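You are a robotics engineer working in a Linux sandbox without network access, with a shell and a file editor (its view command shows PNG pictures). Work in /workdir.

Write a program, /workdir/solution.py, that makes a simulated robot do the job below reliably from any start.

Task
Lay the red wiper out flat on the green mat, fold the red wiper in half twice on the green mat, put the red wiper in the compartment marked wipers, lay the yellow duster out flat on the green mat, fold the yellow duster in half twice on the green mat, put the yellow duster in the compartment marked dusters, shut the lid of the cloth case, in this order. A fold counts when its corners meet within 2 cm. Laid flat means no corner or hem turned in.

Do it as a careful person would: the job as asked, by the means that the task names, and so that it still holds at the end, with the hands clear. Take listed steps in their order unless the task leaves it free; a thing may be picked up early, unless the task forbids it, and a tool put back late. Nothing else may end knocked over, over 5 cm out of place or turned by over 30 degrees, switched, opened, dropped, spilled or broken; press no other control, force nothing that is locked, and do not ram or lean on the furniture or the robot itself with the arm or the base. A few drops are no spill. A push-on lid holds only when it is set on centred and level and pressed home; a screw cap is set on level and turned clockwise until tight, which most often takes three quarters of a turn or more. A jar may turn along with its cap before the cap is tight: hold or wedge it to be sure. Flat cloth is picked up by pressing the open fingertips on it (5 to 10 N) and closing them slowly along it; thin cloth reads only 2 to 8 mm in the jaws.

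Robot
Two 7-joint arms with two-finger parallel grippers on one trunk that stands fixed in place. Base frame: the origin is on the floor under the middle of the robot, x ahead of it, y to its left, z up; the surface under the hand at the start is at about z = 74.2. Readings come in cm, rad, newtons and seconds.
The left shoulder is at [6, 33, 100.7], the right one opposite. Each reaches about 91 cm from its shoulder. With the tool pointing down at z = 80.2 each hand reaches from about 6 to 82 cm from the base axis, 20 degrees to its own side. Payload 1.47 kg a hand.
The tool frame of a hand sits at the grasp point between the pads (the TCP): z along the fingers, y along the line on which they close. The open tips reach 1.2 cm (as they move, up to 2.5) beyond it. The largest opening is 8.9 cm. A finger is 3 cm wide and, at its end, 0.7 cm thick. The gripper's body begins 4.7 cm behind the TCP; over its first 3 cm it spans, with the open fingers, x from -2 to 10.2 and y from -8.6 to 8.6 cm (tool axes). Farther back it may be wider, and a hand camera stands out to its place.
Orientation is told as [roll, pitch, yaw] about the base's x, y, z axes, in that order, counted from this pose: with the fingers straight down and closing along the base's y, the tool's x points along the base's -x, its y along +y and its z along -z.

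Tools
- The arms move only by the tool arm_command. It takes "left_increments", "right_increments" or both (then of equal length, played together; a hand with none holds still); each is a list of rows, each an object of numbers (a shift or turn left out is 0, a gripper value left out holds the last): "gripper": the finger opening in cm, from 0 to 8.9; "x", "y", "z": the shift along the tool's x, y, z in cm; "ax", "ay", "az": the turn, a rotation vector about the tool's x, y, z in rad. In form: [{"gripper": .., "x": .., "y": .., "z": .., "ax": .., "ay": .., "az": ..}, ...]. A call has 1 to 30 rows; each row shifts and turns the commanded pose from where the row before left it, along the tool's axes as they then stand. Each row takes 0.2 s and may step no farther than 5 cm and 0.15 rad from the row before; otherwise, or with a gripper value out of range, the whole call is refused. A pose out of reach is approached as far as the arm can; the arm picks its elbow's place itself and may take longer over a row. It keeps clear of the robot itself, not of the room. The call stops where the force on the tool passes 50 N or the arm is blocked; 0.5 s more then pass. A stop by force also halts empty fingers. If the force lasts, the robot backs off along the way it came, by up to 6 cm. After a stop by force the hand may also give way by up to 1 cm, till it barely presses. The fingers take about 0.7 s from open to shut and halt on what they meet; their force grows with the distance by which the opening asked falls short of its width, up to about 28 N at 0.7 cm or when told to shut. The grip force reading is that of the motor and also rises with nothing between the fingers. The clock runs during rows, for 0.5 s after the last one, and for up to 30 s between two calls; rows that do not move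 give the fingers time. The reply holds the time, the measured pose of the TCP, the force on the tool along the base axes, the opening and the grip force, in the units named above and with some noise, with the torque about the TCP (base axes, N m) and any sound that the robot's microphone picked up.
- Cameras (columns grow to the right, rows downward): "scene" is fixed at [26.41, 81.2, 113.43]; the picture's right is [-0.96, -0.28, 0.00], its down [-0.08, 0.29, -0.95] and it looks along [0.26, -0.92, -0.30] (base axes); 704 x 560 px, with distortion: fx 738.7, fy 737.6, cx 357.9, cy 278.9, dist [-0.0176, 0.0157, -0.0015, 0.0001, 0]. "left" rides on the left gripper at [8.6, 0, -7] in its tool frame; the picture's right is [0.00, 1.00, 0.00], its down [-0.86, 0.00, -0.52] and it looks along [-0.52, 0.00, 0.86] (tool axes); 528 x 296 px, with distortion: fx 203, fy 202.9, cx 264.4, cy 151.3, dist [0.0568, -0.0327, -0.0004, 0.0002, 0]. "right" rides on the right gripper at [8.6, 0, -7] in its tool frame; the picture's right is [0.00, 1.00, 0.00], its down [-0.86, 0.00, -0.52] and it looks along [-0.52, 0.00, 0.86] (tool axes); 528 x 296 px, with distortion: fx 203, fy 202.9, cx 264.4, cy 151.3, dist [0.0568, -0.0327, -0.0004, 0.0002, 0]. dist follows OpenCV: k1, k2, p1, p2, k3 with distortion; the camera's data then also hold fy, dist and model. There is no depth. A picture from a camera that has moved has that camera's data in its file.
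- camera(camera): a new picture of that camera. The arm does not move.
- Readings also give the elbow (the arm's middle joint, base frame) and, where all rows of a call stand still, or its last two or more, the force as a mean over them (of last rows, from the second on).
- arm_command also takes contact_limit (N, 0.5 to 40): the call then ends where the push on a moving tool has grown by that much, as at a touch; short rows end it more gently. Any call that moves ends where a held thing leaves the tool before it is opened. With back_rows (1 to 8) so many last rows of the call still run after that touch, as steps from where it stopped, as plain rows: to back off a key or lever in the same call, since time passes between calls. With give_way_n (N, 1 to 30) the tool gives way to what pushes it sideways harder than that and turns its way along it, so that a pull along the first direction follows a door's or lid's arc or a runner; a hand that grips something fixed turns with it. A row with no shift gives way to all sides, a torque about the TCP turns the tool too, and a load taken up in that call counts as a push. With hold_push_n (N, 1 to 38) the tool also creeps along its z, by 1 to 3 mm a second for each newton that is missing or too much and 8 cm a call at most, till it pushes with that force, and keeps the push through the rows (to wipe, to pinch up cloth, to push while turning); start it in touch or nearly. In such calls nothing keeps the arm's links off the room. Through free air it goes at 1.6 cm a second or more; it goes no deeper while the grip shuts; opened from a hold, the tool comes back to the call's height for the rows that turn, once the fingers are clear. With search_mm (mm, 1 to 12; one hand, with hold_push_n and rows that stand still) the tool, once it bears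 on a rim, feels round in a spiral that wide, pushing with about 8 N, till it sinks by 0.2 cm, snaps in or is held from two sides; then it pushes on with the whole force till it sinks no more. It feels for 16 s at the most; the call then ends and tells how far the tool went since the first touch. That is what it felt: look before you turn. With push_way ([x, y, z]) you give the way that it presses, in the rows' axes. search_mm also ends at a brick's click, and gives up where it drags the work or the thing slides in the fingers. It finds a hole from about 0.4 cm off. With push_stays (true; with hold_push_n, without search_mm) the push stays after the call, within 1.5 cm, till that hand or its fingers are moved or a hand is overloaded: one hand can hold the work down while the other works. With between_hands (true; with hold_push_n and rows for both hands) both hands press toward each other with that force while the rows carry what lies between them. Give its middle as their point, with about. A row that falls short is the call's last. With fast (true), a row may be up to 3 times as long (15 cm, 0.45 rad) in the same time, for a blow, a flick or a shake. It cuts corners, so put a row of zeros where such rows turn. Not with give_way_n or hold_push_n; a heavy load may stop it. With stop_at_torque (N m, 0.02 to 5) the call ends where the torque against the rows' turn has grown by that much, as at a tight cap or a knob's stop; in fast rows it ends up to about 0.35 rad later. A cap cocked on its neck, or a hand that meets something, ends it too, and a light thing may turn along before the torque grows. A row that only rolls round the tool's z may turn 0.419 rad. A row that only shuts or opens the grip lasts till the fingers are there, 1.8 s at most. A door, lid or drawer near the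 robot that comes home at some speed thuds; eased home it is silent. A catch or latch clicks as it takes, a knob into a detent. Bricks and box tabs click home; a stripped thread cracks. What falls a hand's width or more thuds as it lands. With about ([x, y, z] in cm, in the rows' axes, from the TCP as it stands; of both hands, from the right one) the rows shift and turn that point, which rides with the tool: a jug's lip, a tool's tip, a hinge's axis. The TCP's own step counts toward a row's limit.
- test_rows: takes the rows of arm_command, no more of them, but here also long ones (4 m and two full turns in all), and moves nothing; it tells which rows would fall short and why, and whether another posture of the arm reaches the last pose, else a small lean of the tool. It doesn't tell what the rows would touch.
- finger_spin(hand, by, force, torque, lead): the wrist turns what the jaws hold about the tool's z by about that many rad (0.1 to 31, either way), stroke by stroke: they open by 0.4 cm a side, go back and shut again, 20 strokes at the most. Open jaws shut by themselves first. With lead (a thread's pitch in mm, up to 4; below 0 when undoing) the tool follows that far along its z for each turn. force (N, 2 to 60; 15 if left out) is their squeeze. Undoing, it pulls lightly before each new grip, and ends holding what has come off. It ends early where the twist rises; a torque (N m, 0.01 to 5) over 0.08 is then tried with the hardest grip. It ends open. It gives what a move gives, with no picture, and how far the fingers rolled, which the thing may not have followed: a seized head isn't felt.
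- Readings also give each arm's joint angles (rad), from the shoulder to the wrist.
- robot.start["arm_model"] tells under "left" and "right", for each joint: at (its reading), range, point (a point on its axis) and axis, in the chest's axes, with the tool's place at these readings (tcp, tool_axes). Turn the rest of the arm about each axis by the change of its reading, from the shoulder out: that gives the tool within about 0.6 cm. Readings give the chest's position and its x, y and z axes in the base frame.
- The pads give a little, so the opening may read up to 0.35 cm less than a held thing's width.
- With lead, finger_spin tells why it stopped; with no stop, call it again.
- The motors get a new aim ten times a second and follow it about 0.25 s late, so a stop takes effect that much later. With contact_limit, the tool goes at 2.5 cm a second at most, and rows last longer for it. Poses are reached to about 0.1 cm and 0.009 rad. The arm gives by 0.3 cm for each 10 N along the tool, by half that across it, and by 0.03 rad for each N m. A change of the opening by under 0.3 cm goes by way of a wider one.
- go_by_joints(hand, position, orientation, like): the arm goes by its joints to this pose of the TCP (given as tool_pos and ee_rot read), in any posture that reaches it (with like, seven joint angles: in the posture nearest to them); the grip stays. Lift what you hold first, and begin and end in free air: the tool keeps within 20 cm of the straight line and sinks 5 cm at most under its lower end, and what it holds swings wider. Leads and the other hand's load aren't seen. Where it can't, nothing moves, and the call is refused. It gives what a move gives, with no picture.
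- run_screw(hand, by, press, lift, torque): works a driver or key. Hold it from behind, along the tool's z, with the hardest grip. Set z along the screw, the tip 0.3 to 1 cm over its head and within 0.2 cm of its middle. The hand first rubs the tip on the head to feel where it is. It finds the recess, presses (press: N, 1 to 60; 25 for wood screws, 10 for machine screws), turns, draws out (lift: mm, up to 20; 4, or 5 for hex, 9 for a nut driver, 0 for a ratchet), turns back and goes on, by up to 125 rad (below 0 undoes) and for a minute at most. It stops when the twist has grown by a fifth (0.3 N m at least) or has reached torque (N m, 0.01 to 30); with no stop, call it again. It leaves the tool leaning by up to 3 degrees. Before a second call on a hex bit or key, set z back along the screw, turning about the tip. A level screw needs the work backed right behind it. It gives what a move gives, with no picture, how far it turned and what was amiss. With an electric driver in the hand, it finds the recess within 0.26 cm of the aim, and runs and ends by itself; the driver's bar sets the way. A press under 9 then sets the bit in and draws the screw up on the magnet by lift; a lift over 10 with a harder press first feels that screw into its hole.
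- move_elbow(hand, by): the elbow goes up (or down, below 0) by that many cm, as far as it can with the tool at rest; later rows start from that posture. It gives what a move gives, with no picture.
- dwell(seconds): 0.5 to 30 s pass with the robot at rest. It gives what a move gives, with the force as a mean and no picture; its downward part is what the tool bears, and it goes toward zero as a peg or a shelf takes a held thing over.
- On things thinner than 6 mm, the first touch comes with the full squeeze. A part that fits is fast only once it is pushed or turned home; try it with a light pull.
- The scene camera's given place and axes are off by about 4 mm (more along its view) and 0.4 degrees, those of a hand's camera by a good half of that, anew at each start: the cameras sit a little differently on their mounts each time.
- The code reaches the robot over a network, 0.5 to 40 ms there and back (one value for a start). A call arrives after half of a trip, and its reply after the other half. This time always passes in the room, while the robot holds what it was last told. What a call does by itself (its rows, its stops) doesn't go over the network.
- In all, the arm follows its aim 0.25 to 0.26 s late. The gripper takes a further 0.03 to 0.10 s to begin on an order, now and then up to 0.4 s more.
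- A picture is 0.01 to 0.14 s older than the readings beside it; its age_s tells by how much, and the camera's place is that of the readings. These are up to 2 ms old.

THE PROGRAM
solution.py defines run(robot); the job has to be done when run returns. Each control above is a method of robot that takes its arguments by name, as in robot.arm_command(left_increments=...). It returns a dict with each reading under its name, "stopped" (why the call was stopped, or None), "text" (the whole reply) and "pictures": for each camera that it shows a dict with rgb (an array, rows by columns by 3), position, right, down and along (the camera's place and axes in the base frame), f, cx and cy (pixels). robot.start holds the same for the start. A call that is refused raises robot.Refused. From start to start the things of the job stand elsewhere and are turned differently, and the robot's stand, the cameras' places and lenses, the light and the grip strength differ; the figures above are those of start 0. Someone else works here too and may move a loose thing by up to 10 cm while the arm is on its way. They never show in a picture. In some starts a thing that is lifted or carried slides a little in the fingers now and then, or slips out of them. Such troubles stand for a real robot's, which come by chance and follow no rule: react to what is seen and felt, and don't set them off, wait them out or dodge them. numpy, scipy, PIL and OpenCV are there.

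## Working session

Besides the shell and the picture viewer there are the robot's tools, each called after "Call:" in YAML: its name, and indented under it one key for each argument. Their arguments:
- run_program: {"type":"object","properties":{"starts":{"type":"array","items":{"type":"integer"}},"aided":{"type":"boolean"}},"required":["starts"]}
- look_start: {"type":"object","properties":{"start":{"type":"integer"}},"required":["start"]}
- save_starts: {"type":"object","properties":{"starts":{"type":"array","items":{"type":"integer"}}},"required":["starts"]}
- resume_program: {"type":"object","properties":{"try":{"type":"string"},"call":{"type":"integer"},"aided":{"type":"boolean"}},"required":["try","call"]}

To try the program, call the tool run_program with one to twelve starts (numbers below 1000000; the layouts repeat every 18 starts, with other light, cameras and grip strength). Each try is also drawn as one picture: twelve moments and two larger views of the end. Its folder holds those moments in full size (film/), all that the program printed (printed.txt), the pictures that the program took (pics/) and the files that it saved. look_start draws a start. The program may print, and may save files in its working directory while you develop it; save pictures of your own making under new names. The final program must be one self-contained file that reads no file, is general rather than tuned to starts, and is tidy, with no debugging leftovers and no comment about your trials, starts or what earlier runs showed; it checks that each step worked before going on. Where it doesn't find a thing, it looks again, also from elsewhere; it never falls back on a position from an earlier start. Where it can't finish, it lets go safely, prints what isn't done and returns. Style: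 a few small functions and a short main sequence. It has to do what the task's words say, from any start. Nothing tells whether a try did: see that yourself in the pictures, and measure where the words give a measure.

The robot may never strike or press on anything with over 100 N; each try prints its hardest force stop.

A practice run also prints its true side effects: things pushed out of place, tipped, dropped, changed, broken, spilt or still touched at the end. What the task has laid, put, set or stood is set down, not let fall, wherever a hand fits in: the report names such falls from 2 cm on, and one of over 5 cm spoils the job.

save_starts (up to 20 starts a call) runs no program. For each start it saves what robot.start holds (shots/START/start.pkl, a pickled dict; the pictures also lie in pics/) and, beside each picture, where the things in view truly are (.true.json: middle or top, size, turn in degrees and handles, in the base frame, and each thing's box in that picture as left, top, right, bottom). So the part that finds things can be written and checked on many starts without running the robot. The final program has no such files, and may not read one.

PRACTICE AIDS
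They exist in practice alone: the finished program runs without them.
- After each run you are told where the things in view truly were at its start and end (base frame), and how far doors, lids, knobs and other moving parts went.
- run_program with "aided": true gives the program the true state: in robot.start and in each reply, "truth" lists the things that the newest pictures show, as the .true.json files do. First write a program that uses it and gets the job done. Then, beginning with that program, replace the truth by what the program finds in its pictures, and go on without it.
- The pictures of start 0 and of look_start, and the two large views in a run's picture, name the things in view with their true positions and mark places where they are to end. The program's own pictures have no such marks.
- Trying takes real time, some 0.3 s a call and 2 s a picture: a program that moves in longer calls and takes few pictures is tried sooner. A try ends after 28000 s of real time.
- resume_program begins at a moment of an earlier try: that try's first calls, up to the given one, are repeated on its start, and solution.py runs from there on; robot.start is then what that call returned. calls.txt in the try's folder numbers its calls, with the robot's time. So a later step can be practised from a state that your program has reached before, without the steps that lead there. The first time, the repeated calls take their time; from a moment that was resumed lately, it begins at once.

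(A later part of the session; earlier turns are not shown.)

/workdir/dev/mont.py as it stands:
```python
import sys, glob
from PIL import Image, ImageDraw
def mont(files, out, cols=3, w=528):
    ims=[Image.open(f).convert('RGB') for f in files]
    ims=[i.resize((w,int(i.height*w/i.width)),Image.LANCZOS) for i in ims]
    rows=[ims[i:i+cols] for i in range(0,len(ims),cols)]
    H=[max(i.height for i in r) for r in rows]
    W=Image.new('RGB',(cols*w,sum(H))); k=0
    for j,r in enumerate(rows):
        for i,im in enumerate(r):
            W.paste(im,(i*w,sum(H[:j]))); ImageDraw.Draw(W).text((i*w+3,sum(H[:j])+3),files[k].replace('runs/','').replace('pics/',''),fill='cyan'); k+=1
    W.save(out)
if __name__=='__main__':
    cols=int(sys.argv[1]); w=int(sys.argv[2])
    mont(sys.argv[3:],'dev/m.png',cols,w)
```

View /workdir/dev/m.png

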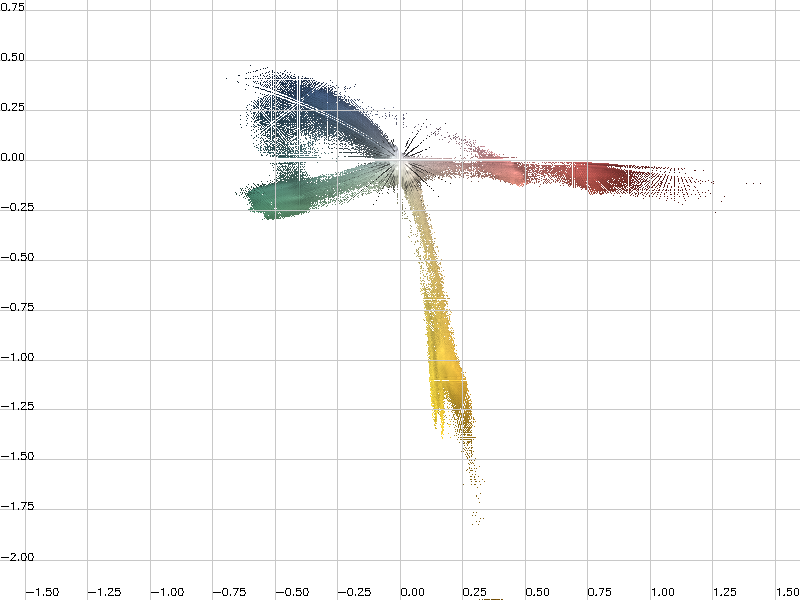

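```bash
cd /workdir; cat > dev/p1_core.py <<'E'
import cv2
import numpy as np
from scipy.optimize import minimize
from scipy.spatial.transform import Rotation

HANDS = ("left", "right")
SHOULDER = {"left": np.array([6.0, 33.0, 100.7]), "right": np.array([6.0, -33.0, 100.7])}
LEAST_TURN = {"left": -0.2, "right": 0.3}   # where each wrist's full circle begins, from the arm's own direction
TOOL_DOWN = np.diag([-1.0, 1.0, -1.0])
TABLE = 74.2          # height of the work surface
TIP = 2.5             # the shut fingertips reach this far beyond the TCP
CLEAR = TABLE + 34    # TCP height that clears the open lid
CELL = 0.2            # size of a cell of the table maps
ORIGIN = np.array([10.0, -95.0])
MAP_SHAPE = (500, 880)


class Trouble(Exception):
    """A step could not be done."""


# ---------------------------------------------------------------- geometry

def unit(v):
    return np.asarray(v, float) / max(np.linalg.norm(v), 1e-9)


def way(angle):
    return np.array([np.cos(angle), np.sin(angle)])


def bearing(v):
    return float(np.arctan2(v[1], v[0]))


def wrapped(angle):
    return (angle + np.pi) % (2 * np.pi) - np.pi


def pose(xy, z, heading, lean=(0.0, 0.0)):
    """A hand's pose: the TCP, the way its camera faces, and the way (and angle) its fingers lean."""
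    return np.array([xy[0], xy[1], z, heading, lean[0], lean[1]], float)


def axes(p):
    return (Rotation.from_rotvec([p[5], -p[4], 0]) * Rotation.from_euler("z", p[3])).as_matrix() @ TOOL_DOWN


def outward(hand, xy):
    return unit(np.asarray(xy)[:2] - SHOULDER[hand][:2])


def turnable(hand, xy, heading):
    """The same heading, counted so that it lies within the wrist's range."""
    least = bearing(outward(hand, xy)) + LEAST_TURN[hand]
    return least + (heading - least) % (2 * np.pi)


def stretch(hand, p):
    """Distance from the shoulder to the wrist; the arm spans 64.8 cm."""
    along, to_shoulder = axes(p)[:, 2], SHOULDER[hand] - p[:3]
    wrist = p[:3] - 24.7 * along + 7.6 * unit(to_shoulder - along * (to_shoulder @ along))
    return np.linalg.norm(wrist - SHOULDER[hand])


def within_reach(hand, p, limit=62.5):
    """The pose, leaning away from the shoulder as little as the arm's length demands."""
    p = p.copy()
    for _ in range(40):
        if stretch(hand, p) <= limit:
            break
        p[4:] += 0.025 * outward(hand, p)
    return p


# ---------------------------------------------------------------- seeing

def to_cells(xy):
    return (np.asarray(xy) - ORIGIN) / CELL


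def from_cells(cells):
    return np.asarray(cells) * CELL + ORIGIN


class View:
    """One picture, sorted into colours, with the geometry of its camera."""

    def __init__(self, picture):
        self.camera = picture
        rgb = cv2.GaussianBlur(np.asarray(picture["rgb"], np.float32), (3, 3), 0.6) + 4
        self.rgb = rgb
        warm, cool = np.log(rgb[..., 0] / rgb[..., 1]), np.log(rgb[..., 2] / rgb[..., 1])
        self.colour = {"red": (warm > 0.27) & (cool > -0.45) & (warm > -1.2 * cool),
                       "yellow": (cool < -0.6) & (warm > -0.25) & (warm < 0.5),
                       "green": (warm < -0.25) & (cool > -0.5) & (cool < -0.03),
                       "blue": (warm < -0.16) & (cool > 0.04)}
        fingers = (rgb.max(-1) < 95) & (np.hypot(warm, cool) < 0.2)
        fingers = cv2.morphologyEx(fingers.astype(np.uint8), cv2.MORPH_OPEN, np.ones((5, 5)))
        _, parts = cv2.connectedComponents(fingers)
        fingers = np.isin(parts, parts[-3][parts[-3] > 0])
        self.clear = cv2.dilate(fingers.astype(np.uint8), np.ones((9, 9))) == 0

    def pixels(self, points):
        """Where points show in the picture, and whether the lens takes them in at all."""
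        c = self.camera
        d = np.asarray(points, np.float32) - np.float32(c["position"])
        depth = np.maximum(d @ np.float32(c["along"]), 0.01)
        x, y = d @ np.float32(c["right"]) / depth, d @ np.float32(c["down"]) / depth
        k1, k2, p1, p2, k3 = map(float, c["dist"])
        r2 = np.minimum(x * x + y * y, 2.4)
        bend = 1 + r2 * (k1 + r2 * (k2 + r2 * k3))
        u = c["f"] * (x * bend + 2 * p1 * x * y + p2 * (r2 + 2 * x * x)) + c["cx"]
        v = c["fy"] * (y * bend + p1 * (r2 + 2 * y * y) + 2 * p2 * x * y) + c["cy"]
        return np.stack([u, v], -1).astype(np.float32), r2 < 2.4

    def from_above(self, image, z=TABLE):
        """An image of this camera, laid on the level plane at height z as a table map."""
        xy = from_cells(np.moveaxis(np.indices(MAP_SHAPE), 0, -1))
        uv, seen = self.pixels(np.dstack([xy, np.full(MAP_SHAPE, z)]))
        uv[~seen] = -9
        return cv2.remap(np.float32(image), uv, None, cv2.INTER_LINEAR)


def largest_patch(mask):
    count, parts, stats, _ = cv2.connectedComponentsWithStats(mask.astype(np.uint8))
    return parts == 1 + np.argmax(stats[1:, cv2.CC_STAT_AREA]) if count > 1 else mask


# ---------------------------------------------------------------- moving

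class Rig:
    """The two arms, moved through poses given in the base frame."""

    def __init__(self, robot):
        self.robot = robot
        self.state = robot.start

    def where(self, hand):
        place = np.array(self.state[hand + "_tool_pos"], float)
        frame = Rotation.from_euler("xyz", self.state[hand + "_ee_rot"]).as_matrix() @ TOOL_DOWN
        lean = unit(frame[:2, 2]) * np.arccos(np.clip(-frame[2, 2], -1, 1))
        upright = Rotation.from_rotvec([-lean[1], lean[0], 0]).as_matrix() @ frame
        roll = self.state[hand + "_joint angles"][6] * (1 if hand == "left" else -1)
        rough = bearing(outward(hand, place)) + np.pi + roll
        return pose(place, place[2], rough + wrapped(bearing(-upright[:2, 0]) - rough), lean)

    def opening(self, hand):
        return self.state[hand + "_gripper_width"]

    def command(self, rows, **options):
        self.state = self.robot.arm_command(**{h + "_increments": r for h, r in rows.items()}, **options)
        return self.state["stopped"]

    def move(self, paths, speed=23.0, grip=None, **options):
        """Moves the hands together through their lists of poses; tells whether they arrived."""
        knots = {h: np.vstack([self.where(h), path]) for h, path in paths.items()}
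        legs = np.abs(np.diff(np.stack(list(knots.values())), axis=1))
        beats = np.maximum(np.linalg.norm(legs[..., :3], axis=-1) / (0.2 * speed),
                           (legs[..., 3] + np.linalg.norm(legs[..., 4:], axis=-1)) / 0.145).max(0)
        clock = np.concatenate([[0], np.cumsum(np.maximum(np.ceil(beats - 1e-6), 1))])
        rows = {}
        for hand, knot in knots.items():
            track = np.stack([np.interp(np.arange(clock[-1] + 1), clock, k) for k in knot.T], 1)
            rows[hand] = [row_between(a, b, grip) for a, b in zip(track, track[1:])]
        for first in range(0, int(clock[-1]), 30):
            if self.command({h: r[first:first + 30] for h, r in rows.items()}, **options):
                return False
        return all(np.linalg.norm(self.where(h)[:3] - k[-1, :3]) < 1.2
                   and abs(self.where(h)[3] - k[-1, 3]) < 0.2 for h, k in knots.items())

    def grip(self, hands, opening, **options):
        self.command({h: [{"gripper": opening}] for h in hands}, **options)

    def travel(self, goals, height=CLEAR, grip=None):
        """Moves empty hands up to a height, across, and down to their goals."""
        paths = {}
        for hand, goal in goals.items():
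            here, there = self.where(hand), goal.copy()
            here[2], there[2] = max(here[2], height), max(goal[2], height)
            paths[hand] = [within_reach(hand, here), within_reach(hand, there), goal]
        return self.move(paths, grip=grip)

    def look(self, hand):
        return View(self.robot.camera(camera=hand)["pictures"][hand])

    def look_down(self, hand, xy, distance, heading=np.pi, height=CLEAR):
        """Brings the hand's camera over a spot of the table and takes a picture."""
        goal = pose(xy - (0.13 * distance + 1) * way(heading), TABLE + distance - 9.5,
                    turnable(hand, xy, heading), -0.35 * way(heading))
        goal[:2] += 5.7 * way(heading) + way(heading) * 0.13 * distance
        self.travel({hand: within_reach(hand, goal)}, height, grip=8.9)
        return self.look(hand)


def row_between(a, b, grip):
    frame = axes(a)
    step = [*(frame.T @ (b[:3] - a[:3])), *Rotation.from_matrix(frame.T @ axes(b)).as_rotvec()]
    row = dict(zip(("x", "y", "z", "ax", "ay", "az"), map(float, step)))
    return row if grip is None else {**row, "gripper": grip}
E
cat > dev/p2_case.py <<'E'


# ---------------------------------------------------------------- the case

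CASE_HALF = np.array([9.7, 19.2])   # half its depth (front to hinge) and half its length
CASE_HEIGHT = 4.5
HINGE = np.array([9.9, 4.7])        # from the middle of the foot: backward, up
LID = 20.4
LID_OPEN = np.radians(110)


def on_case(case, points):
    """Points (toward the hinge, along it, up) of a case at (x, y, turn), in the base frame."""
    points = np.asarray(points, float)
    back, side = way(case[2]), way(case[2] + np.pi / 2)
    return np.concatenate([case[:2] + points[..., :1] * back + points[..., 1:2] * side,
                           TABLE - 0.1 + points[..., 2:]], -1)


def on_lid(angle, out, side):
    return np.array([HINGE[0] - out * np.cos(angle), side, HINGE[1] + out * np.sin(angle)])


def case_faces(angle):
    """The outlines of the case's foot, walls and lid, in its own frame."""
    ring = np.array([[-1, -1], [-1, 1], [1, 1], [1, -1]]) * CASE_HALF
    faces = [[[*p, 0] for p in ring]]
    faces += [[[*a, 0], [*b, 0], [*b, CASE_HEIGHT], [*a, CASE_HEIGHT]] for a, b in zip(ring, np.roll(ring, 1, 0))]
    faces += [[on_lid(angle, out, side * CASE_HALF[1]) for out, side in ((0, -1), (0, 1), (LID, 1), (LID, -1))]]
    faces = np.array(faces, float)
    share = np.linspace(0, 1, 6, endpoint=False)[:, None]
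    return (faces[:, :, None] * (1 - share) + np.roll(faces, -1, 1)[:, :, None] * share).reshape(len(faces), -1, 3)


def case_evidence(view):
    """+1 where the picture shows the case or what lies in it, -1 where it shows something else."""
    blue = cv2.morphologyEx(view.colour["blue"].astype(np.uint8), cv2.MORPH_OPEN, np.ones((3, 3)))
    outlines, _ = cv2.findContours(blue, cv2.RETR_EXTERNAL, cv2.CHAIN_APPROX_SIMPLE)
    solid = cv2.drawContours(np.zeros_like(blue), outlines, -1, 1, -1) > 0
    unsure = ~view.clear | view.colour["red"] | view.colour["yellow"]
    return np.where(solid & view.clear, 1, np.where(unsure, 0, -1)).astype(np.float32)


def case_match(case, views, evidence, angle=LID_OPEN):
    """How well a case standing there agrees with the pictures; 1 at best."""
    faces = on_case(case, case_faces(angle))
    agreed = total = 0.0
    for view, signs in zip(views, evidence):
        drawn = np.zeros(signs.shape, np.uint8)
        for outline in view.pixels(faces)[0]:
            cv2.fillPoly(drawn, [np.int32(np.clip(outline, -2000, 2000) * 16)], 255, cv2.LINE_AA, 4)
        agreed += cv2.sumElems(drawn * signs)[0] / 255
        total += cv2.sumElems(drawn * np.abs(signs))[0] / 255
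    return agreed, total


def rough_cases(views, evidence):
    """The few best places for the case, from a coarse search of the whole table."""
    body = [[a, b, 2.0] for a in (-8, 0, 8) for b in (-17, -8, 0, 8, 17)]
    lid = [on_lid(LID_OPEN, out, b) for out in (9, 18) for b in (-17, -8, 0, 8, 17)]
    spots = np.array(body + lid)
    maps = {z: sum(v.from_above(e, TABLE + z) for v, e in zip(views, evidence)) for z in set(spots[:, 2])}
    places = np.stack(np.meshgrid(np.arange(34, 86, 1.5), np.arange(-70, 30, 1.5)), -1).reshape(-1, 2)
    found = []
    for turn in np.radians(np.arange(0, 360, 10)):
        offsets = on_case(np.array([0, 0, turn]), spots)[:, :2]
        score = sum(maps[z][tuple(np.int32(to_cells(places + d)).T)] for d, z in zip(offsets, spots[:, 2]))
        found.append((score.max(), np.array([*places[score.argmax()], turn])))
    return [case for _, case in sorted(found, key=lambda f: -f[0])[:5]]


def fit_case(views, guess=None):
    """The case's (x, y, turn), and the share of its outline's area that the pictures bear out."""
    evidence = [case_evidence(v) for v in views]
    guesses = rough_cases(views, evidence) if guess is None else [guess]
    case = max(guesses, key=lambda c: case_match(c, views, evidence)[0])
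    for size in (3.0, 0.8):
        simplex = case + np.vstack([np.zeros(3), np.diag([size, size, size / 20])])
        case = minimize(lambda c: -case_match(c, views, evidence)[0], case, method="Nelder-Mead",
                        options={"initial_simplex": simplex, "xatol": 0.03, "fatol": 5}).x
    agreed, total = case_match(case, views, evidence)
    return case, agreed / max(total, 3000)
E
cat > dev/t_case.py <<'E'
import pickle,json,time
exec(open('dev/p1_core.py').read()); exec(open('dev/p2_case.py').read())
for s in range(18):
    st=pickle.load(open(f'shots/{s}/start.pkl','rb'))
    th={t['name']:t for c in ('left','right','scene') for t in json.load(open(f'shots/{s}/pics/000_{c}.true.json'))['things']}
    w=th['compartment marked wipers']; tr=np.array([*(np.array(w['top'][:2])+9.5*way(np.radians(w['yaw']+90))),np.radians(w['yaw'])])
    t=time.time()
    V=[View(st['pictures'][h]) for h in HANDS]
    c,q=fit_case(V)
    print(s,np.round(c[:2]-tr[:2],2),round(np.degrees(wrapped(c[2]-tr[2])),1),round(q,2),round(time.time()-t,1))
E
python3 dev/t_case.py
```

```text
0 [ 0.22 -0.9 ] -1.4 0.77 0.4
1 [ 0.29 -0.69] 0.1 0.97 0.4
2 [ 0.03 -0.49] -1.4 0.91 0.4
3 [13.8  -0.03] -96.2 0.83 0.4
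4 [2.32 0.87] 8.6 0.52 0.3
5 [ 9.34 -2.96] 66.6 0.86 0.4
6 [ 0.33 -0.37] 0.0 0.95 0.4
7 [ 0.07 -0.22] -0.5 0.29 0.3
8 [0.33 0.01] 0.1 0.89 0.3
9 [ 0.31 -0.05] 0.9 0.82 0.3
10 [-0.39 -0.13] -0.5 0.88 0.4
11 [ 1.07 -0.29] 0.9 0.88 0.5
12 [3.99 0.75] 25.1 0.48 0.5
13 [ 0.66 -0.32] -0.2 0.9 0.3
14 [ 0.37 -0.42] -1.2 0.59 0.3
15 [-0.03 -0.32] -0.2 0.87 0.3
16 [  6.35 -10.52] -121.5 0.94 0.3
17 [-0.54 -1.23] -3.9 0.69 0.3
```

```bash
cd /workdir; python3 - <<'E'
s=open('dev/p1_core.py').read()
old=s[s.index('        goal = pose(xy - (0.13'):s.index('        self.travel({hand: within_reach(hand, goal)}, height')]
s=s.replace(old,'''        goal = pose(xy + 5.7 * way(heading), TABLE + distance - 9.5, turnable(hand, xy, heading), -0.35 * way(heading))
''')
open('dev/p1_core.py','w').write(s)
E
cat > dev/dbg.py <<'E'


import os, time, pickle
START = int(os.getcwd().split('start')[-1].split('_')[0]) if 'start' in os.getcwd() else -1
def log(*a):
    with open('log.txt', 'a') as f:
        print(*[np.round(x, 2).tolist() if isinstance(x, (np.ndarray, float, np.floating)) else x for x in a], file=f)
class Spy:
    def __init__(self, robot):
        self.r = robot; self.start = robot.start; self.Refused = robot.Refused; self.n = 0; self.truth = {}; self.note(robot.start); self.t0=time.time()
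    def note(self, r):
        for t in r.get('truth') or []: self.truth[t['name']] = t
    def __getattr__(self, name):
        def call(**kw):
            r = getattr(self.r, name)(**kw); self.n += 1; self.note(r)
            if name == 'camera':
                import glob
                log(f'#{self.n} pic', sorted(glob.glob('pics/*.png'))[-1:])
            elif 'time_s' in r:
                hs = [h for h in HANDS if h + '_increments' in kw or kw.get('hand') == h] or HANDS
                log(f"#{self.n} t={r['time_s']} real={time.time()-self.t0:.0f}", *[f"{h[0]}:{r[h+'_tool_pos']} f={r[h+'_ft_force']} w={r[h+'_gripper_width']} j7={r[h+'_joint angles'][6]}" for h in hs], str(r['stopped'] or '')[:110], *[l for l in r['text'].split('\n') if 'sound' in l or 'short' in l or 'heard' in l])
            return r
        return call
E
cat > dev/e3.py <<'E'
def run(robot):
    robot = Spy(robot); rig = Rig(robot)
    views = [View(robot.start['pictures'][h]) for h in HANDS]
    for y in (0, -35):
        views.append(rig.look_down('right', np.array([58., y]), 52))
    case, q = fit_case(views)
    w = robot.truth['compartment marked wipers']; tr=np.array([*(np.array(w['top'][:2])+9.5*way(np.radians(w['yaw']+90))),np.radians(w['yaw'])])
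    log('case', case, q, 'true', tr)
    case = tr
    mat = np.array(robot.truth['green mat']['top'][:2])
    spot = case[:2] + 2.0*way(case[2])
    hd = turnable('right', spot, case[2])
    rig.travel({'right': within_reach('right', pose(spot, TABLE+12, hd))}, grip=3.0)
    rig.look('right')
    rig.move({'right': [within_reach('right', pose(spot, TABLE+4.2, hd))]}, speed=12)
    rig.grip(['right'], 0)
    rig.move({'right': [within_reach('right', pose(spot, TABLE+6.2, hd))]}, speed=5)
    r = robot.dwell(seconds=0.5); log(r['right_ft_force'], r['right_torque'], r['right_ee_rot'])
    robot.camera(camera='scene'); log(robot.truth.get('cloth case'), robot.truth.get('cloth case lid'))
    park = mat + [-2, -47]; mid = mat + [0, -35]; hd2 = turnable('right', park, -np.pi/2)
    rig.move({'right': [within_reach('right', p) for p in (pose(mid, TABLE+6.2, hd), pose(mid, TABLE+6.2, hd2), pose(park+2*way(hd2), TABLE+6.2, hd2))]}, speed=15)
    rig.move({'right': [within_reach('right', pose(park+2*way(hd2), TABLE+4.2, hd2))]}, speed=5)
    rig.grip(['right'], 3)
    rig.look_down('right', park, 45, -np.pi/2)
    c = robot.truth.get('cloth case'); log(c, robot.truth.get('cloth case lid'))
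    case = np.array([*c['centre'][:2], np.radians(c['yaw'])])
    # lid
    def at(a, r=LID-1.0):
        p = on_case(case, on_lid(np.radians(a), r, 0)); return pose(p, p[2]+0.5, hd2)
    rig.travel({'right': at(110)}, grip=5)
    end = [80, 60, 40, 25][START % 4]
    rig.move({'right': [at(a) for a in range(105, end-1, -5)]}, speed=10)
    rig.look('right'); log(robot.truth.get('cloth case lid'))
    p = rig.where('right'); p[2] += 8; p[1]+=2
    rig.move({'right': [p]})
    r = robot.dwell(seconds=2); log(r['text'][-200:])
    rig.look('right'); robot.camera(camera='scene'); log(robot.truth.get('cloth case lid'))
E
cat dev/p1_core.py dev/p2_case.py dev/dbg.py dev/e3.py > solution.py; python3 -m py_compile solution.py
```

```text
(no output)
```

Call:
run_program:
  starts: [0,3,4,5,9,10,15,6]
  aided: true

```text
start 0: the program ran to its end; ended at 41 s after 24 calls; force stops 0; side effects: none; picture: runs/004_start0/film.png
truly, at the start (base frame, cm): red wiper middle [48.5, 18.7, 75.9]; green mat top [58.7, -14.0, 74.2], turned -90.0 degrees; compartment marked wipers top [71.9, -22.1, 74.6], turned 113.0 degrees; yellow duster middle [67.9, 23.5, 76.0]; compartment marked dusters top [54.5, -29.7, 74.6], turned 113.0 degrees; cloth case lid middle [57.8, -13.5, 88.9], turned to 110.0 degrees (shut 0.0, open 110.0); cloth case middle [63.2, -25.9, 76.4], turned 113.0 degrees
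truly, at the end (base frame, cm): red wiper middle [48.5, 18.7, 75.9]; green mat top [58.7, -14.0, 74.2], turned -90.0 degrees; compartment marked wipers top [47.1, -60.9, 74.4], turned -90.0 degrees; yellow duster middle [67.9, 23.5, 76.0]; compartment marked dusters top [66.1, -60.8, 74.4], turned -90.0 degrees; cloth case lid middle [56.7, -74.4, 88.7], turned to 110.0 degrees (shut 0.0, open 110.0); cloth case middle [56.6, -60.9, 76.2], turned -90.0 degrees
truly, parts that move: cloth case lid turns from 0 (shut) to 110 (open) degrees: 110 at the start, 110 to 110 on the way, 110 at the end

start 3: the program ran to its end; ended at 39 s after 23 calls; force stops 0; side effects: none; picture: runs/004_start3/film.png
truly, at the start (base frame, cm): red wiper middle [33.7, 24.1, 76.1]; green mat top [43.8, -14.0, 74.2], turned -90.0 degrees; compartment marked wipers top [40.0, -30.2, 74.6], turned -28.0 degrees; yellow duster middle [56.7, 27.2, 75.5]; compartment marked dusters top [49.0, -13.5, 74.6], turned -28.0 degrees; cloth case lid middle [56.4, -28.3, 88.9], turned to 110.0 degrees (shut 0.0, open 110.0); cloth case middle [44.5, -21.9, 76.4], turned -28.0 degrees
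truly, at the end (base frame, cm): red wiper middle [33.7, 24.1, 76.1]; green mat top [43.8, -14.0, 74.2], turned -90.0 degrees; compartment marked wipers top [32.3, -61.1, 74.4], turned -90.0 degrees; yellow duster middle [56.7, 27.2, 75.5]; compartment marked dusters top [51.3, -61.0, 74.4], turned -90.0 degrees; cloth case lid middle [41.8, -74.6, 88.7], turned to 110.0 degrees (shut 0.0, open 110.0); cloth case middle [41.8, -61.0, 76.2], turned -90.0 degrees
truly, parts that move: cloth case lid turns from 0 (shut) to 110 (open) degrees: 110 at the start, 110 to 110 on the way, 110 at the end

start 4: the program ran to its end; ended at 34 s after 23 calls; force stops 1, the hardest at 57 N; side effects: none; picture: runs/004_start4/film.png
truly, at the start (base frame, cm): red wiper middle [41.8, 29.9, 76.0]; green mat top [53.8, -9.0, 74.2], turned -90.0 degrees; compartment marked wipers top [63.1, -26.8, 74.6], turned -155.0 degrees; yellow duster middle [64.9, 25.8, 76.0]; compartment marked dusters top [71.1, -44.0, 74.5], turned -155.0 degrees; cloth case lid middle [54.9, -41.2, 88.8], turned to 110.0 degrees (shut 0.0, open 110.0); cloth case middle [67.1, -35.4, 76.4], turned -155.0 degrees
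truly, at the end (base frame, cm): red wiper middle [41.8, 29.9, 76.0]; green mat top [53.8, -9.0, 74.2], turned -90.0 degrees; compartment marked wipers top [42.3, -55.8, 74.4], turned -90.0 degrees; yellow duster middle [64.9, 25.8, 76.0]; compartment marked dusters top [61.3, -55.7, 74.4], turned -90.0 degrees; cloth case lid middle [51.8, -69.3, 88.7], turned to 110.0 degrees (shut 0.0, open 110.0); cloth case middle [51.8, -55.8, 76.2], turned -90.0 degrees
truly, parts that move: cloth case lid turns from 0 (shut) to 110 (open) degrees: 110 at the start, 110 to 110 on the way, 110 at the end

start 5: the program ran to its end; ended at 43 s after 24 calls; force stops 1, the hardest at 52 N; side effects: none; picture: runs/004_start5/film.png
truly, at the start (base frame, cm): red wiper middle [47.2, 27.3, 76.3]; green mat top [58.8, -14.0, 74.2], turned -90.0 degrees; compartment marked wipers top [69.3, -29.0, 74.6], turned 20.0 degrees; yellow duster middle [69.1, 23.6, 75.7]; compartment marked dusters top [62.7, -11.2, 74.6], turned 20.0 degrees; cloth case middle [66.0, -20.1, 76.4], turned 20.0 degrees; cloth case lid middle [78.7, -15.4, 88.9], turned to 110.0 degrees (shut 0.0, open 110.0)
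truly, at the end (base frame, cm): red wiper middle [47.2, 27.3, 76.3]; green mat top [58.8, -14.0, 74.2], turned -90.0 degrees; compartment marked wipers top [47.4, -61.0, 74.4], turned -90.0 degrees; yellow duster middle [69.1, 23.6, 75.7]; compartment marked dusters top [66.4, -60.9, 74.4], turned -90.0 degrees; cloth case lid middle [56.9, -74.5, 88.7], turned to 110.0 degrees (shut 0.0, open 110.0); cloth case middle [56.9, -60.9, 76.2], turned -90.0 degrees
truly, parts that move: cloth case lid turns from 0 (shut) to 110 (open) degrees: 110 at the start, 110 to 110 on the way, 110 at the end

start 9: the program ran to its end; ended at 37 s after 23 calls; force stops 1, the hardest at 56 N; side effects: none; picture: runs/004_start9/film.png
truly, at the start (base frame, cm): red wiper middle [45.4, 18.0, 75.9]; green mat top [58.8, -14.0, 74.2], turned -90.0 degrees; compartment marked wipers top [72.1, -13.6, 74.6], turned -167.0 degrees; yellow duster middle [67.2, 21.4, 75.8]; compartment marked dusters top [76.5, -32.0, 74.6], turned -167.0 degrees; cloth case lid middle [61.1, -25.9, 88.9], turned to 110.0 degrees (shut 0.0, open 110.0); cloth case middle [74.3, -22.8, 76.4], turned -167.0 degrees
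truly, at the end (base frame, cm): red wiper middle [45.4, 18.0, 75.9]; green mat top [58.8, -14.0, 74.2], turned -90.0 degrees; compartment marked wipers top [47.3, -60.8, 74.4], turned -90.0 degrees; yellow duster middle [67.2, 21.4, 75.8]; compartment marked dusters top [66.3, -60.8, 74.4], turned -90.0 degrees; cloth case lid middle [56.8, -74.4, 88.7], turned to 110.0 degrees (shut 0.0, open 110.0); cloth case middle [56.8, -60.8, 76.2], turned -90.0 degrees
truly, parts that move: cloth case lid turns from 0 (shut) to 110 (open) degrees: 110 at the start, 110 to 110 on the way, 110 at the end

start 10: the program ran to its end; ended at 44 s after 25 calls; force stops 0; side effects: none; picture: runs/004_start10/film.png
truly, at the start (base frame, cm): red wiper middle [41.6, 31.8, 75.6]; green mat top [53.7, -4.0, 74.2], turned -90.0 degrees; compartment marked wipers top [54.9, -18.3, 74.6], turned 29.0 degrees; yellow duster middle [63.4, 32.0, 75.8]; compartment marked dusters top [45.7, -1.7, 74.6], turned 29.0 degrees; cloth case lid middle [62.2, -3.5, 88.9], turned to 110.0 degrees (shut 0.0, open 110.0); cloth case middle [50.3, -10.0, 76.4], turned 29.0 degrees
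truly, at the end (base frame, cm): red wiper middle [41.6, 31.8, 75.6]; green mat top [53.7, -4.0, 74.2], turned -90.0 degrees; compartment marked wipers top [42.2, -51.2, 74.4], turned -90.0 degrees; yellow duster middle [63.4, 32.0, 75.8]; compartment marked dusters top [61.2, -51.2, 74.4], turned -90.0 degrees; cloth case lid middle [51.7, -64.7, 88.7], turned to 110.0 degrees (shut 0.0, open 110.0); cloth case middle [51.7, -51.2, 76.2], turned -90.0 degrees
truly, parts that move: cloth case lid turns from 0 (shut) to 110 (open) degrees: 110 at the start, 110 to 110 on the way, 110 at the end

start 15: the program ran to its end; ended at 35 s after 23 calls; force stops 1, the hardest at 58 N; side effects: none; picture: runs/004_start15/film.png
truly, at the start (base frame, cm): red wiper middle [35.9, 26.4, 76.0]; compartment marked wipers top [56.3, -14.2, 74.6], turned 174.0 degrees; yellow duster middle [56.9, 20.0, 75.8]; compartment marked dusters top [54.3, -33.1, 74.6], turned 174.0 degrees; cloth case lid middle [41.9, -22.2, 88.9], turned to 110.0 degrees (shut 0.0, open 110.0); cloth case middle [55.3, -23.7, 76.4], turned 174.0 degrees
truly, at the end (base frame, cm): red wiper middle [35.9, 26.4, 76.0]; green mat top [48.8, -14.0, 74.2], turned -90.0 degrees; compartment marked wipers top [37.3, -61.0, 74.4], turned -90.0 degrees; yellow duster middle [56.9, 20.0, 75.8]; compartment marked dusters top [56.3, -60.9, 74.4], turned -90.0 degrees; cloth case lid middle [46.9, -74.4, 88.7], turned to 110.0 degrees (shut 0.0, open 110.0); cloth case middle [46.8, -60.9, 76.2], turned -90.0 degrees
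truly, parts that move: cloth case lid turns from 0 (shut) to 110 (open) degrees: 110 at the start, 110 to 110 on the way, 110 at the end

start 6: the program ran to its end; ended at 40 s after 24 calls; force stops 1, the hardest at 55 N; side effects: none; picture: runs/004_start6/film.png
truly, at the start (base frame, cm): red wiper middle [48.2, 25.9, 75.8]; green mat top [58.8, -14.0, 74.2], turned -90.0 degrees; compartment marked wipers top [73.9, -12.7, 74.6], turned 144.0 degrees; yellow duster middle [69.2, 18.3, 75.8]; cloth case lid middle [57.4, -12.4, 88.9], turned to 110.0 degrees (shut 0.0, open 110.0)
truly, at the end (base frame, cm): red wiper middle [48.2, 25.9, 75.8]; green mat top [58.8, -14.0, 74.2], turned -90.0 degrees; compartment marked wipers top [47.2, -61.6, 74.4], turned -90.0 degrees; yellow duster middle [69.2, 18.3, 75.8]; compartment marked dusters top [66.2, -61.5, 74.4], turned -90.0 degrees; cloth case lid middle [56.8, -75.1, 88.7], turned to 110.0 degrees (shut 0.0, open 110.0); cloth case middle [56.7, -61.5, 76.2], turned -90.0 degrees
truly, parts that move: cloth case lid turns from 0 (shut) to 110 (open) degrees: 110 at the start, 110 to 110 on the way, 110 at the end
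```

```bash
cd /workdir; cut -c1-250 runs/004_start0/log.txt; grep -H '^case' runs/004*/log.txt; grep -H 'stopped' runs/004*/log.txt | cut -c1-250; grep -H real runs/004*/log.txt | awk -F: '{a[$1]=$2} END{for(k in a) print k, substr(a[k],1,25)}'
```

```text
#1 t=6.2 real=6 r:[52.32, 0.01, 116.75] f=[-0.3, -0.2, -0.6] w=8.88 j7=0.717 
#2 pic ['pics/003_right.png']
#3 t=8.7 real=9 r:[52.46, -34.89, 116.7] f=[0.6, 0.9, -0.1] w=8.88 j7=0.169 
#4 pic ['pics/005_right.png']
case [63.4, -25.74, 1.97] 0.76 true [63.16, -25.81, 1.97]
#5 t=13.8 real=15 r:[62.21, -24.08, 86.47] f=[0.2, -0.5, 0.4] w=2.96 j7=1.107 
#6 pic ['pics/008_right.png']
#7 t=15.1 real=18 r:[62.29, -23.99, 78.35] f=[0.2, -0.6, -0.1] w=2.96 j7=1.054 
#8 t=16.2 real=19 r:[62.27, -23.88, 78.33] f=[-0.9, 0.1, -0.1] w=0.28 j7=1.054 
#9 t=17.3 real=20 r:[62.48, -24.18, 80.4] f=[0.3, 0.2, -11.2] w=0.28 j7=1.065 
#10 t=18.3 real=21 l:[41.89, 19.72, 108.66] f=[0.4, -0.7, 0.4] w=8.87 j7=-2.634 r:[62.49, -24.14, 80.38] f=[0.4, 0.1, -10.8] w=0.28 j7=1.065 
[0.4, 0.1, -10.8] [-0.05, -0.02, 0.02] [0.003, -0.007, 1.972]
#11 pic ['pics/013_scene.png']
{'name': 'cloth case', 'centre': [63.3, -26.2, 78.5], 'size': [19.4, 38.4, 4.5], 'yaw': 113.0, 'tilt': 0, 'foot_top_z': [76.2, 80.8]} {'name': 'cloth case lid', 'centre': [58.1, -13.8, 91.0], 'handles': [[56.8, -10.8, 100.2]], 'moves': 'turns', 'axis
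#12 t=25.0 real=33 r:[58.01, -54.44, 80.31] f=[0.5, -0.1, -10.2] w=0.28 j7=-2.002 
#13 t=26.9 real=37 r:[56.71, -62.87, 80.63] f=[0.6, 0.6, -10.7] w=0.28 j7=-2.161 
#14 t=28.0 real=39 r:[56.64, -63.06, 78.66] f=[-3.1, 1.4, -5.0] w=0.28 j7=-2.175 
#15 t=30.5 real=42 r:[56.61, -62.96, 78.54] f=[0.0, -0.8, -0.5] w=2.98 j7=-2.173 
#16 t=33.2 real=46 r:[56.43, -66.63, 109.5] f=[-0.7, -0.7, 0.3] w=8.88 j7=-2.292 
#17 pic ['pics/021_right.png']
{'name': 'cloth case', 'centre': [56.6, -60.9, 76.2], 'size': [19.4, 38.4, 4.5], 'yaw': -90.0, 'tilt': 0, 'foot_top_z': [74.0, 78.5]} {'name': 'cloth case lid', 'centre': [56.7, -74.4, 88.7], 'handles': [[56.7, -77.7, 97.9]], 'moves': 'turns', 'axis'
#18 t=35.7 real=51 r:[56.53, -78.1, 100.38] f=[-1.6, -7.7, 29.3] w=5.31 j7=-2.335 
#19 t=37.1 real=54 r:[56.8, -72.84, 94.23] f=[0.7, -0.3, 2.8] w=5.0 j7=-2.316 stopped in row 5 (right hand): the held thing left the tool; the commanded pose is now the measured one
#20 pic ['pics/025_right.png']
{'name': 'cloth case lid', 'centre': [56.7, -74.4, 88.7], 'handles': [[56.7, -77.7, 97.9]], 'moves': 'turns', 'axis': [1.0, 0.0, 0.0], 'pivot': [56.7, -70.8, 78.7], 'now': 110.0, 'shut_open': [0.0, 110.0]}
#21 t=38.1 real=57 r:[56.66, -71.0, 101.75] f=[0.2, 1.4, -1.3] w=5.0 j7=-2.281 
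#22 t=40.6 real=60 l:[41.9, 19.76, 108.78] f=[0.2, -0.2, 0.0] w=8.87 j7=-2.635 r:[56.61, -70.92, 101.76] f=[0.0, -0.2, 0.1] w=5.0 j7=-2.281 
t angles: [-0.553, 0.71, -0.183, 0.878, 0.122, 1.628, -2.281]
right_elbow: [25.17, -45.91, 119.41]
chest position: [-0.0, -0.01, 100.71]
chest axes: [[1.0, 0.0, 0.0], [0.0, 1.0, 0.0], [0.0, 0.0, 1.0]]
#23 pic ['pics/028_right.png']
#24 pic ['pics/029_scene.png']
{'name': 'cloth case lid', 'centre': [56.7, -74.4, 88.7], 'handles': [[56.7, -77.7, 97.9]], 'moves': 'turns', 'axis': [1.0, 0.0, 0.0], 'pivot': [56.7, -70.8, 78.7], 'now': 110.0, 'shut_open': [0.0, 110.0]}
runs/004_start0/log.txt:case [63.4, -25.74, 1.97] 0.76 true [63.16, -25.81, 1.97]
runs/004_start10/log.txt:case [50.64, -9.62, 0.51] 0.87 true [50.29, -9.99, 0.51]
runs/004_start15/log.txt:case [55.29, -23.57, 3.03] 0.79 true [55.31, -23.65, 3.04]
runs/004_start3/log.txt:case [44.74, -21.97, 5.79] 0.7 true [44.46, -21.81, -0.49]
runs/004_start4/log.txt:case [66.97, -35.9, 3.57] 0.79 true [67.11, -35.41, -2.71]
runs/004_start5/log.txt:case [80.71, -19.37, 2.72] 0.71 true [66.05, -20.07, 0.35]
runs/004_start6/log.txt:case [68.62, -20.02, 2.52] 0.77 true [68.32, -20.39, 2.51]
runs/004_start9/log.txt:case [74.41, -22.91, 3.39] 0.74 true [74.24, -22.86, -2.91]
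runs/004_start0/log.txt:#19 t=37.1 real=54 r:[56.8, -72.84, 94.23] f=[0.7, -0.3, 2.8] w=5.0 j7=-2.316 stopped in row 5 (right hand): the held thing left the tool; the commanded pose is now the measured one
runs/004_start10/log.txt:#20 t=40.3 real=63 r:[51.62, -64.38, 95.42] f=[0.5, 0.7, 1.2] w=5.0 j7=-1.702 stopped in row 4 (right hand): the held thing left the tool; the commanded pose is now the measured one
runs/004_start15/log.txt:#18 t=31.5 real=53 r:[46.88, -77.55, 100.59] f=[1.7, 2.0, 5.2] w=5.04 j7=-2.621 stopped in row 3 (right hand): the force on the tool passed its limit at 58 N (the readings are from after the
runs/004_start3/log.txt:#18 t=35.1 real=45 r:[41.66, -74.54, 95.4] f=[0.8, 0.8, 0.9] w=4.86 j7=-1.878 stopped in row 4 (right hand): the held thing left the tool; the commanded pose is now the measured one
runs/004_start4/log.txt:#18 t=30.4 real=50 r:[52.05, -72.44, 100.36] f=[0.0, -1.1, 3.7] w=5.12 j7=-1.833 stopped in row 3 (right hand): the force on the tool passed its limit at 57 N (the readings are from after the
runs/004_start5/log.txt:#19 t=39.5 real=53 r:[56.8, -77.53, 100.41] f=[-2.9, -1.4, 4.6] w=7.85 j7=-1.944 stopped in row 3 (right hand): the force on the tool passed its limit at 52 N (the readings are from after the
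runs/004_start6/log.txt:#19 t=36.3 real=61 r:[56.57, -77.84, 100.53] f=[0.7, 2.0, 2.5] w=4.84 j7=-2.344 stopped in row 3 (right hand): the force on the tool passed its limit at 55 N (the readings are from after the
runs/004_start9/log.txt:#18 t=33.4 real=45 r:[56.92, -76.93, 100.54] f=[0.2, 0.1, 1.0] w=5.08 j7=-2.416 stopped in row 3 (right hand): the force on the tool passed its limit at 56 N (the readings are from after the
runs/004_start0/log.txt #22 t=40.6 real=60 l
runs/004_start6/log.txt #22 t=40.3 real=67 l
runs/004_start5/log.txt #22 t=43.2 real=59 l
runs/004_start4/log.txt #21 t=34.4 real=55 l
runs/004_start10/log.txt #23 t=43.7 real=67 l
runs/004_start3/log.txt #21 t=38.5 real=49 l
runs/004_start9/log.txt #21 t=37.0 real=50 l
runs/004_start15/log.txt #21 t=34.9 real=58 l
```

```bash
cd /workdir
cat > dev/load.py <<'E'
import json, glob, numpy as np
from PIL import Image
def load(png):
    d=json.load(open(png[:-4]+'.json')); d={k:(np.array(v) if isinstance(v,list) else v) for k,v in d.items()}
    d['rgb']=np.array(Image.open(png).convert('RGB')); return d
def grid(tiles,cols,out='dev/m.png'):
    import cv2
    h=max(t.shape[0] for t in tiles); w=max(t.shape[1] for t in tiles)
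    T=[np.pad(t,((0,h-t.shape[0]),(0,w-t.shape[1]),(0,0))) for t in tiles]
    while len(T)%cols: T.append(np.zeros_like(T[0]))
    cv2.imwrite(out,np.vstack([np.hstack(T[i:i+cols]) for i in range(0,len(T),cols)])[...,::-1])
E
cat > dev/t2.py <<'E'
exec(open('dev/load.py').read());exec(open('dev/p1_core.py').read()); exec(open('dev/p2_case.py').read())
tiles=[]
for s in (5,3,9):
    for f in sorted(glob.glob(f'runs/004_start{s}/pics/*right.png'))[1:3]:
        v=View(load(f)); e=case_evidence(v)
        im=v.camera['rgb'].copy(); tiles.append(im); tiles.append(np.uint8(np.dstack([e*100+128]*3)))
grid([cv2.resize(t,None,fx=.75,fy=.75) for t in tiles],4)
E
python3 dev/t2.py
```

```text
(no output)
```

View /workdir/dev/m.png

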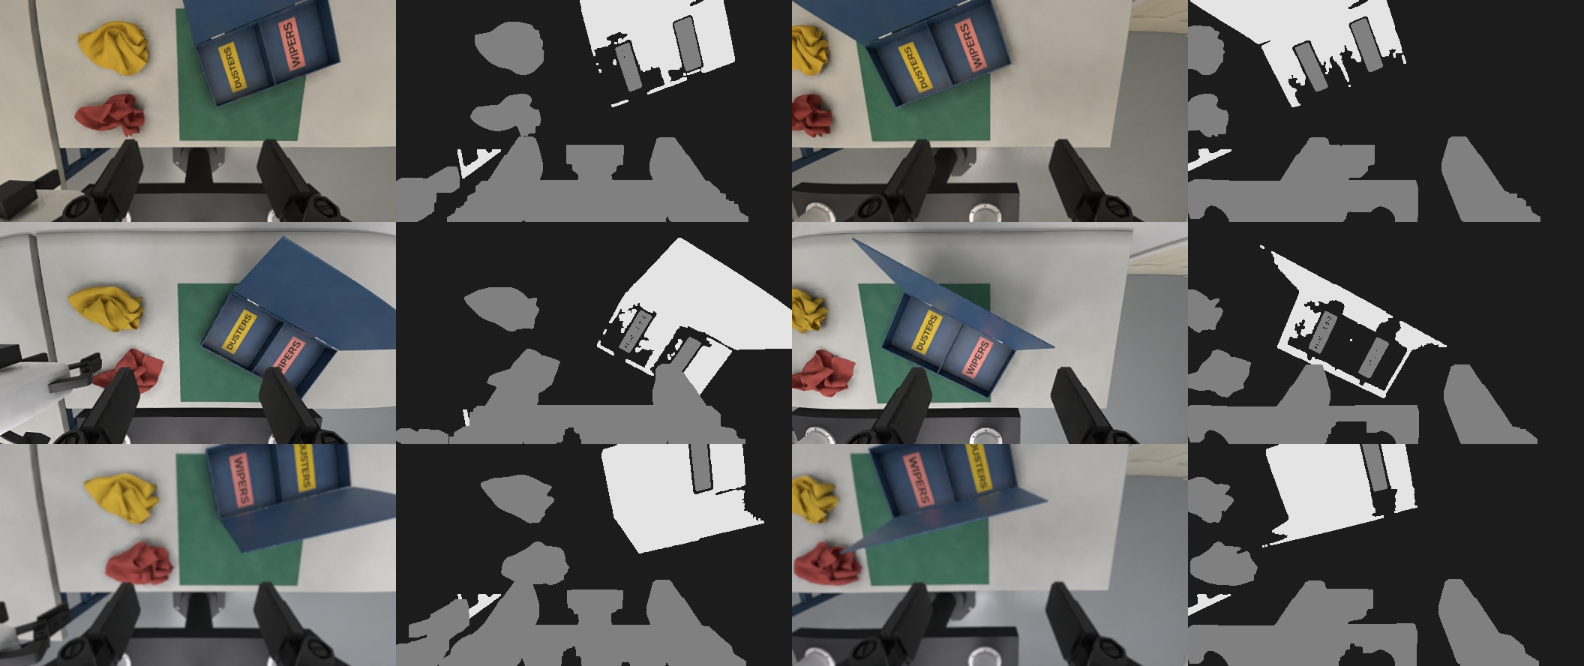

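```bash
cd /workdir; python3 - <<'E'
s=open('dev/p1_core.py').read()
old=s[s.index('        self.colour = {"red"'):s.index('        fingers = (rgb.max')]
s=s.replace(old,'''        pale = (np.hypot(warm, cool) < 0.22) & (rgb.min(-1) > 110)
        if pale.sum() > 2000:
            warm, cool = warm - np.median(warm[pale]), cool - np.median(cool[pale])
        self.colour = {"red": (warm > 0.27) & (cool > -0.45) & (warm > -1.2 * cool),
                       "yellow": (cool < -0.6) & (warm > -0.25) & (warm < 0.5),
                       "green": (warm < -0.25) & (cool > -0.5) & (cool < -0.03),
                       "blue": (cool - warm > 0.18) & (cool > 0) & (warm < 0) & (rgb[..., 0] < 105),
                       "pale": (np.hypot(warm, cool) < 0.15) & (rgb.min(-1) > 80)}
''')
s=s.replace("(np.hypot(warm, cool) < 0.2)\n        fingers = cv2","(np.hypot(warm, cool) < 0.13)\n        fingers = cv2")
open('dev/p1_core.py','w').write(s)
s=open('dev/p2_case.py').read()
old=s[s.index('    unsure = '):s.index('def case_match')]
s=s.replace(old,'''    other = view.colour["pale"] | view.colour["green"]
    return (np.where(solid, 1, np.where(other, -1, 0)) * view.clear).astype(np.float32)


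''')
open('dev/p2_case.py','w').write(s)
E
cat > dev/t3.py <<'E'
exec(open('dev/load.py').read());exec(open('dev/p1_core.py').read()); exec(open('dev/p2_case.py').read())
for s in (0,3,4,5,6,9,10,15):
    th={t['name']:t for c in ('left','right','scene') for t in json.load(open(f'shots/{s}/pics/000_{c}.true.json'))['things']}
    w=th['compartment marked wipers']; tr=np.array([*(np.array(w['top'][:2])+9.5*way(np.radians(w['yaw']+90))),np.radians(w['yaw'])])
    F=sorted(glob.glob(f'runs/004_start{s}/pics/*right.png'))[:3]+[f'runs/004_start{s}/pics/000_left.png']
    for V in (F,F[1:3]):
        c,q=fit_case([View(load(f)) for f in V])
        print(s,np.round(c[:2]-tr[:2],2),round(np.degrees(wrapped(c[2]-tr[2])),1),round(q,2),end=' | ')
    print()
E
python3 dev/t3.py; python3 dev/t_case.py
```

```text
0 [0.27 0.01] 0.2 0.95 | 0 [0.32 0.31] 0.3 0.98 | 
3 [ 0.2  -0.12] -0.1 1.0 | 3 [ 0.2  -0.21] -0.1 0.99 | 
4 [-0.1  -0.24] -0.1 0.88 | 4 [-0.28 -0.24] -0.0 0.99 | 
5 [0.23 0.  ] 0.6 0.99 | 5 [0.39 0.  ] 0.7 0.98 | 
6 [0.33 0.4 ] -0.0 0.97 | 6 [0.42 0.56] 0.1 0.98 | 
9 [0.01 0.08] 0.9 0.94 | 9 [-0.08  0.11] 0.7 0.96 | 
10 [-0.01  0.14] 0.1 0.99 | 10 [0.53 0.62] 0.1 1.0 | 
15 [0.05 0.21] -0.4 0.96 | 15 [-0.06  0.4 ] -0.2 0.99 | 
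0 [-0.03 -0.6 ] -0.3 0.93 0.3
1 [ 0.07 -0.46] -0.1 0.99 0.4
2 [-0.39 -0.01] -0.7 0.94 0.4
3 [ 0.2  -0.09] -0.1 1.0 0.4
4 [ 0.56 -0.12] 0.8 0.66 0.4
5 [-0.05  0.  ] 1.1 0.99 0.4
6 [ 0.26 -0.26] 0.5 0.97 0.4
7 [-0.16 -0.07] -0.5 0.96 0.4
8 [0.16 0.16] -0.1 0.99 0.5
9 [ 0.34 -0.03] 0.8 0.93 0.4
10 [-0.54 -0.16] -0.4 1.0 0.4
11 [ 0.48 -0.56] 0.8 0.98 0.4
12 [ 0.17 -0.1 ] 0.6 0.9 0.4
13 [-0.08  0.  ] -0.1 0.96 0.5
14 [ 0.12 -0.1 ] -0.0 0.94 0.5
15 [ 0.02 -0.15] -0.1 0.94 0.5
16 [ 6.97 -9.  ] -129.3 0.86 0.5
17 [-0.46 -0.27] -0.3 0.97 0.5
```

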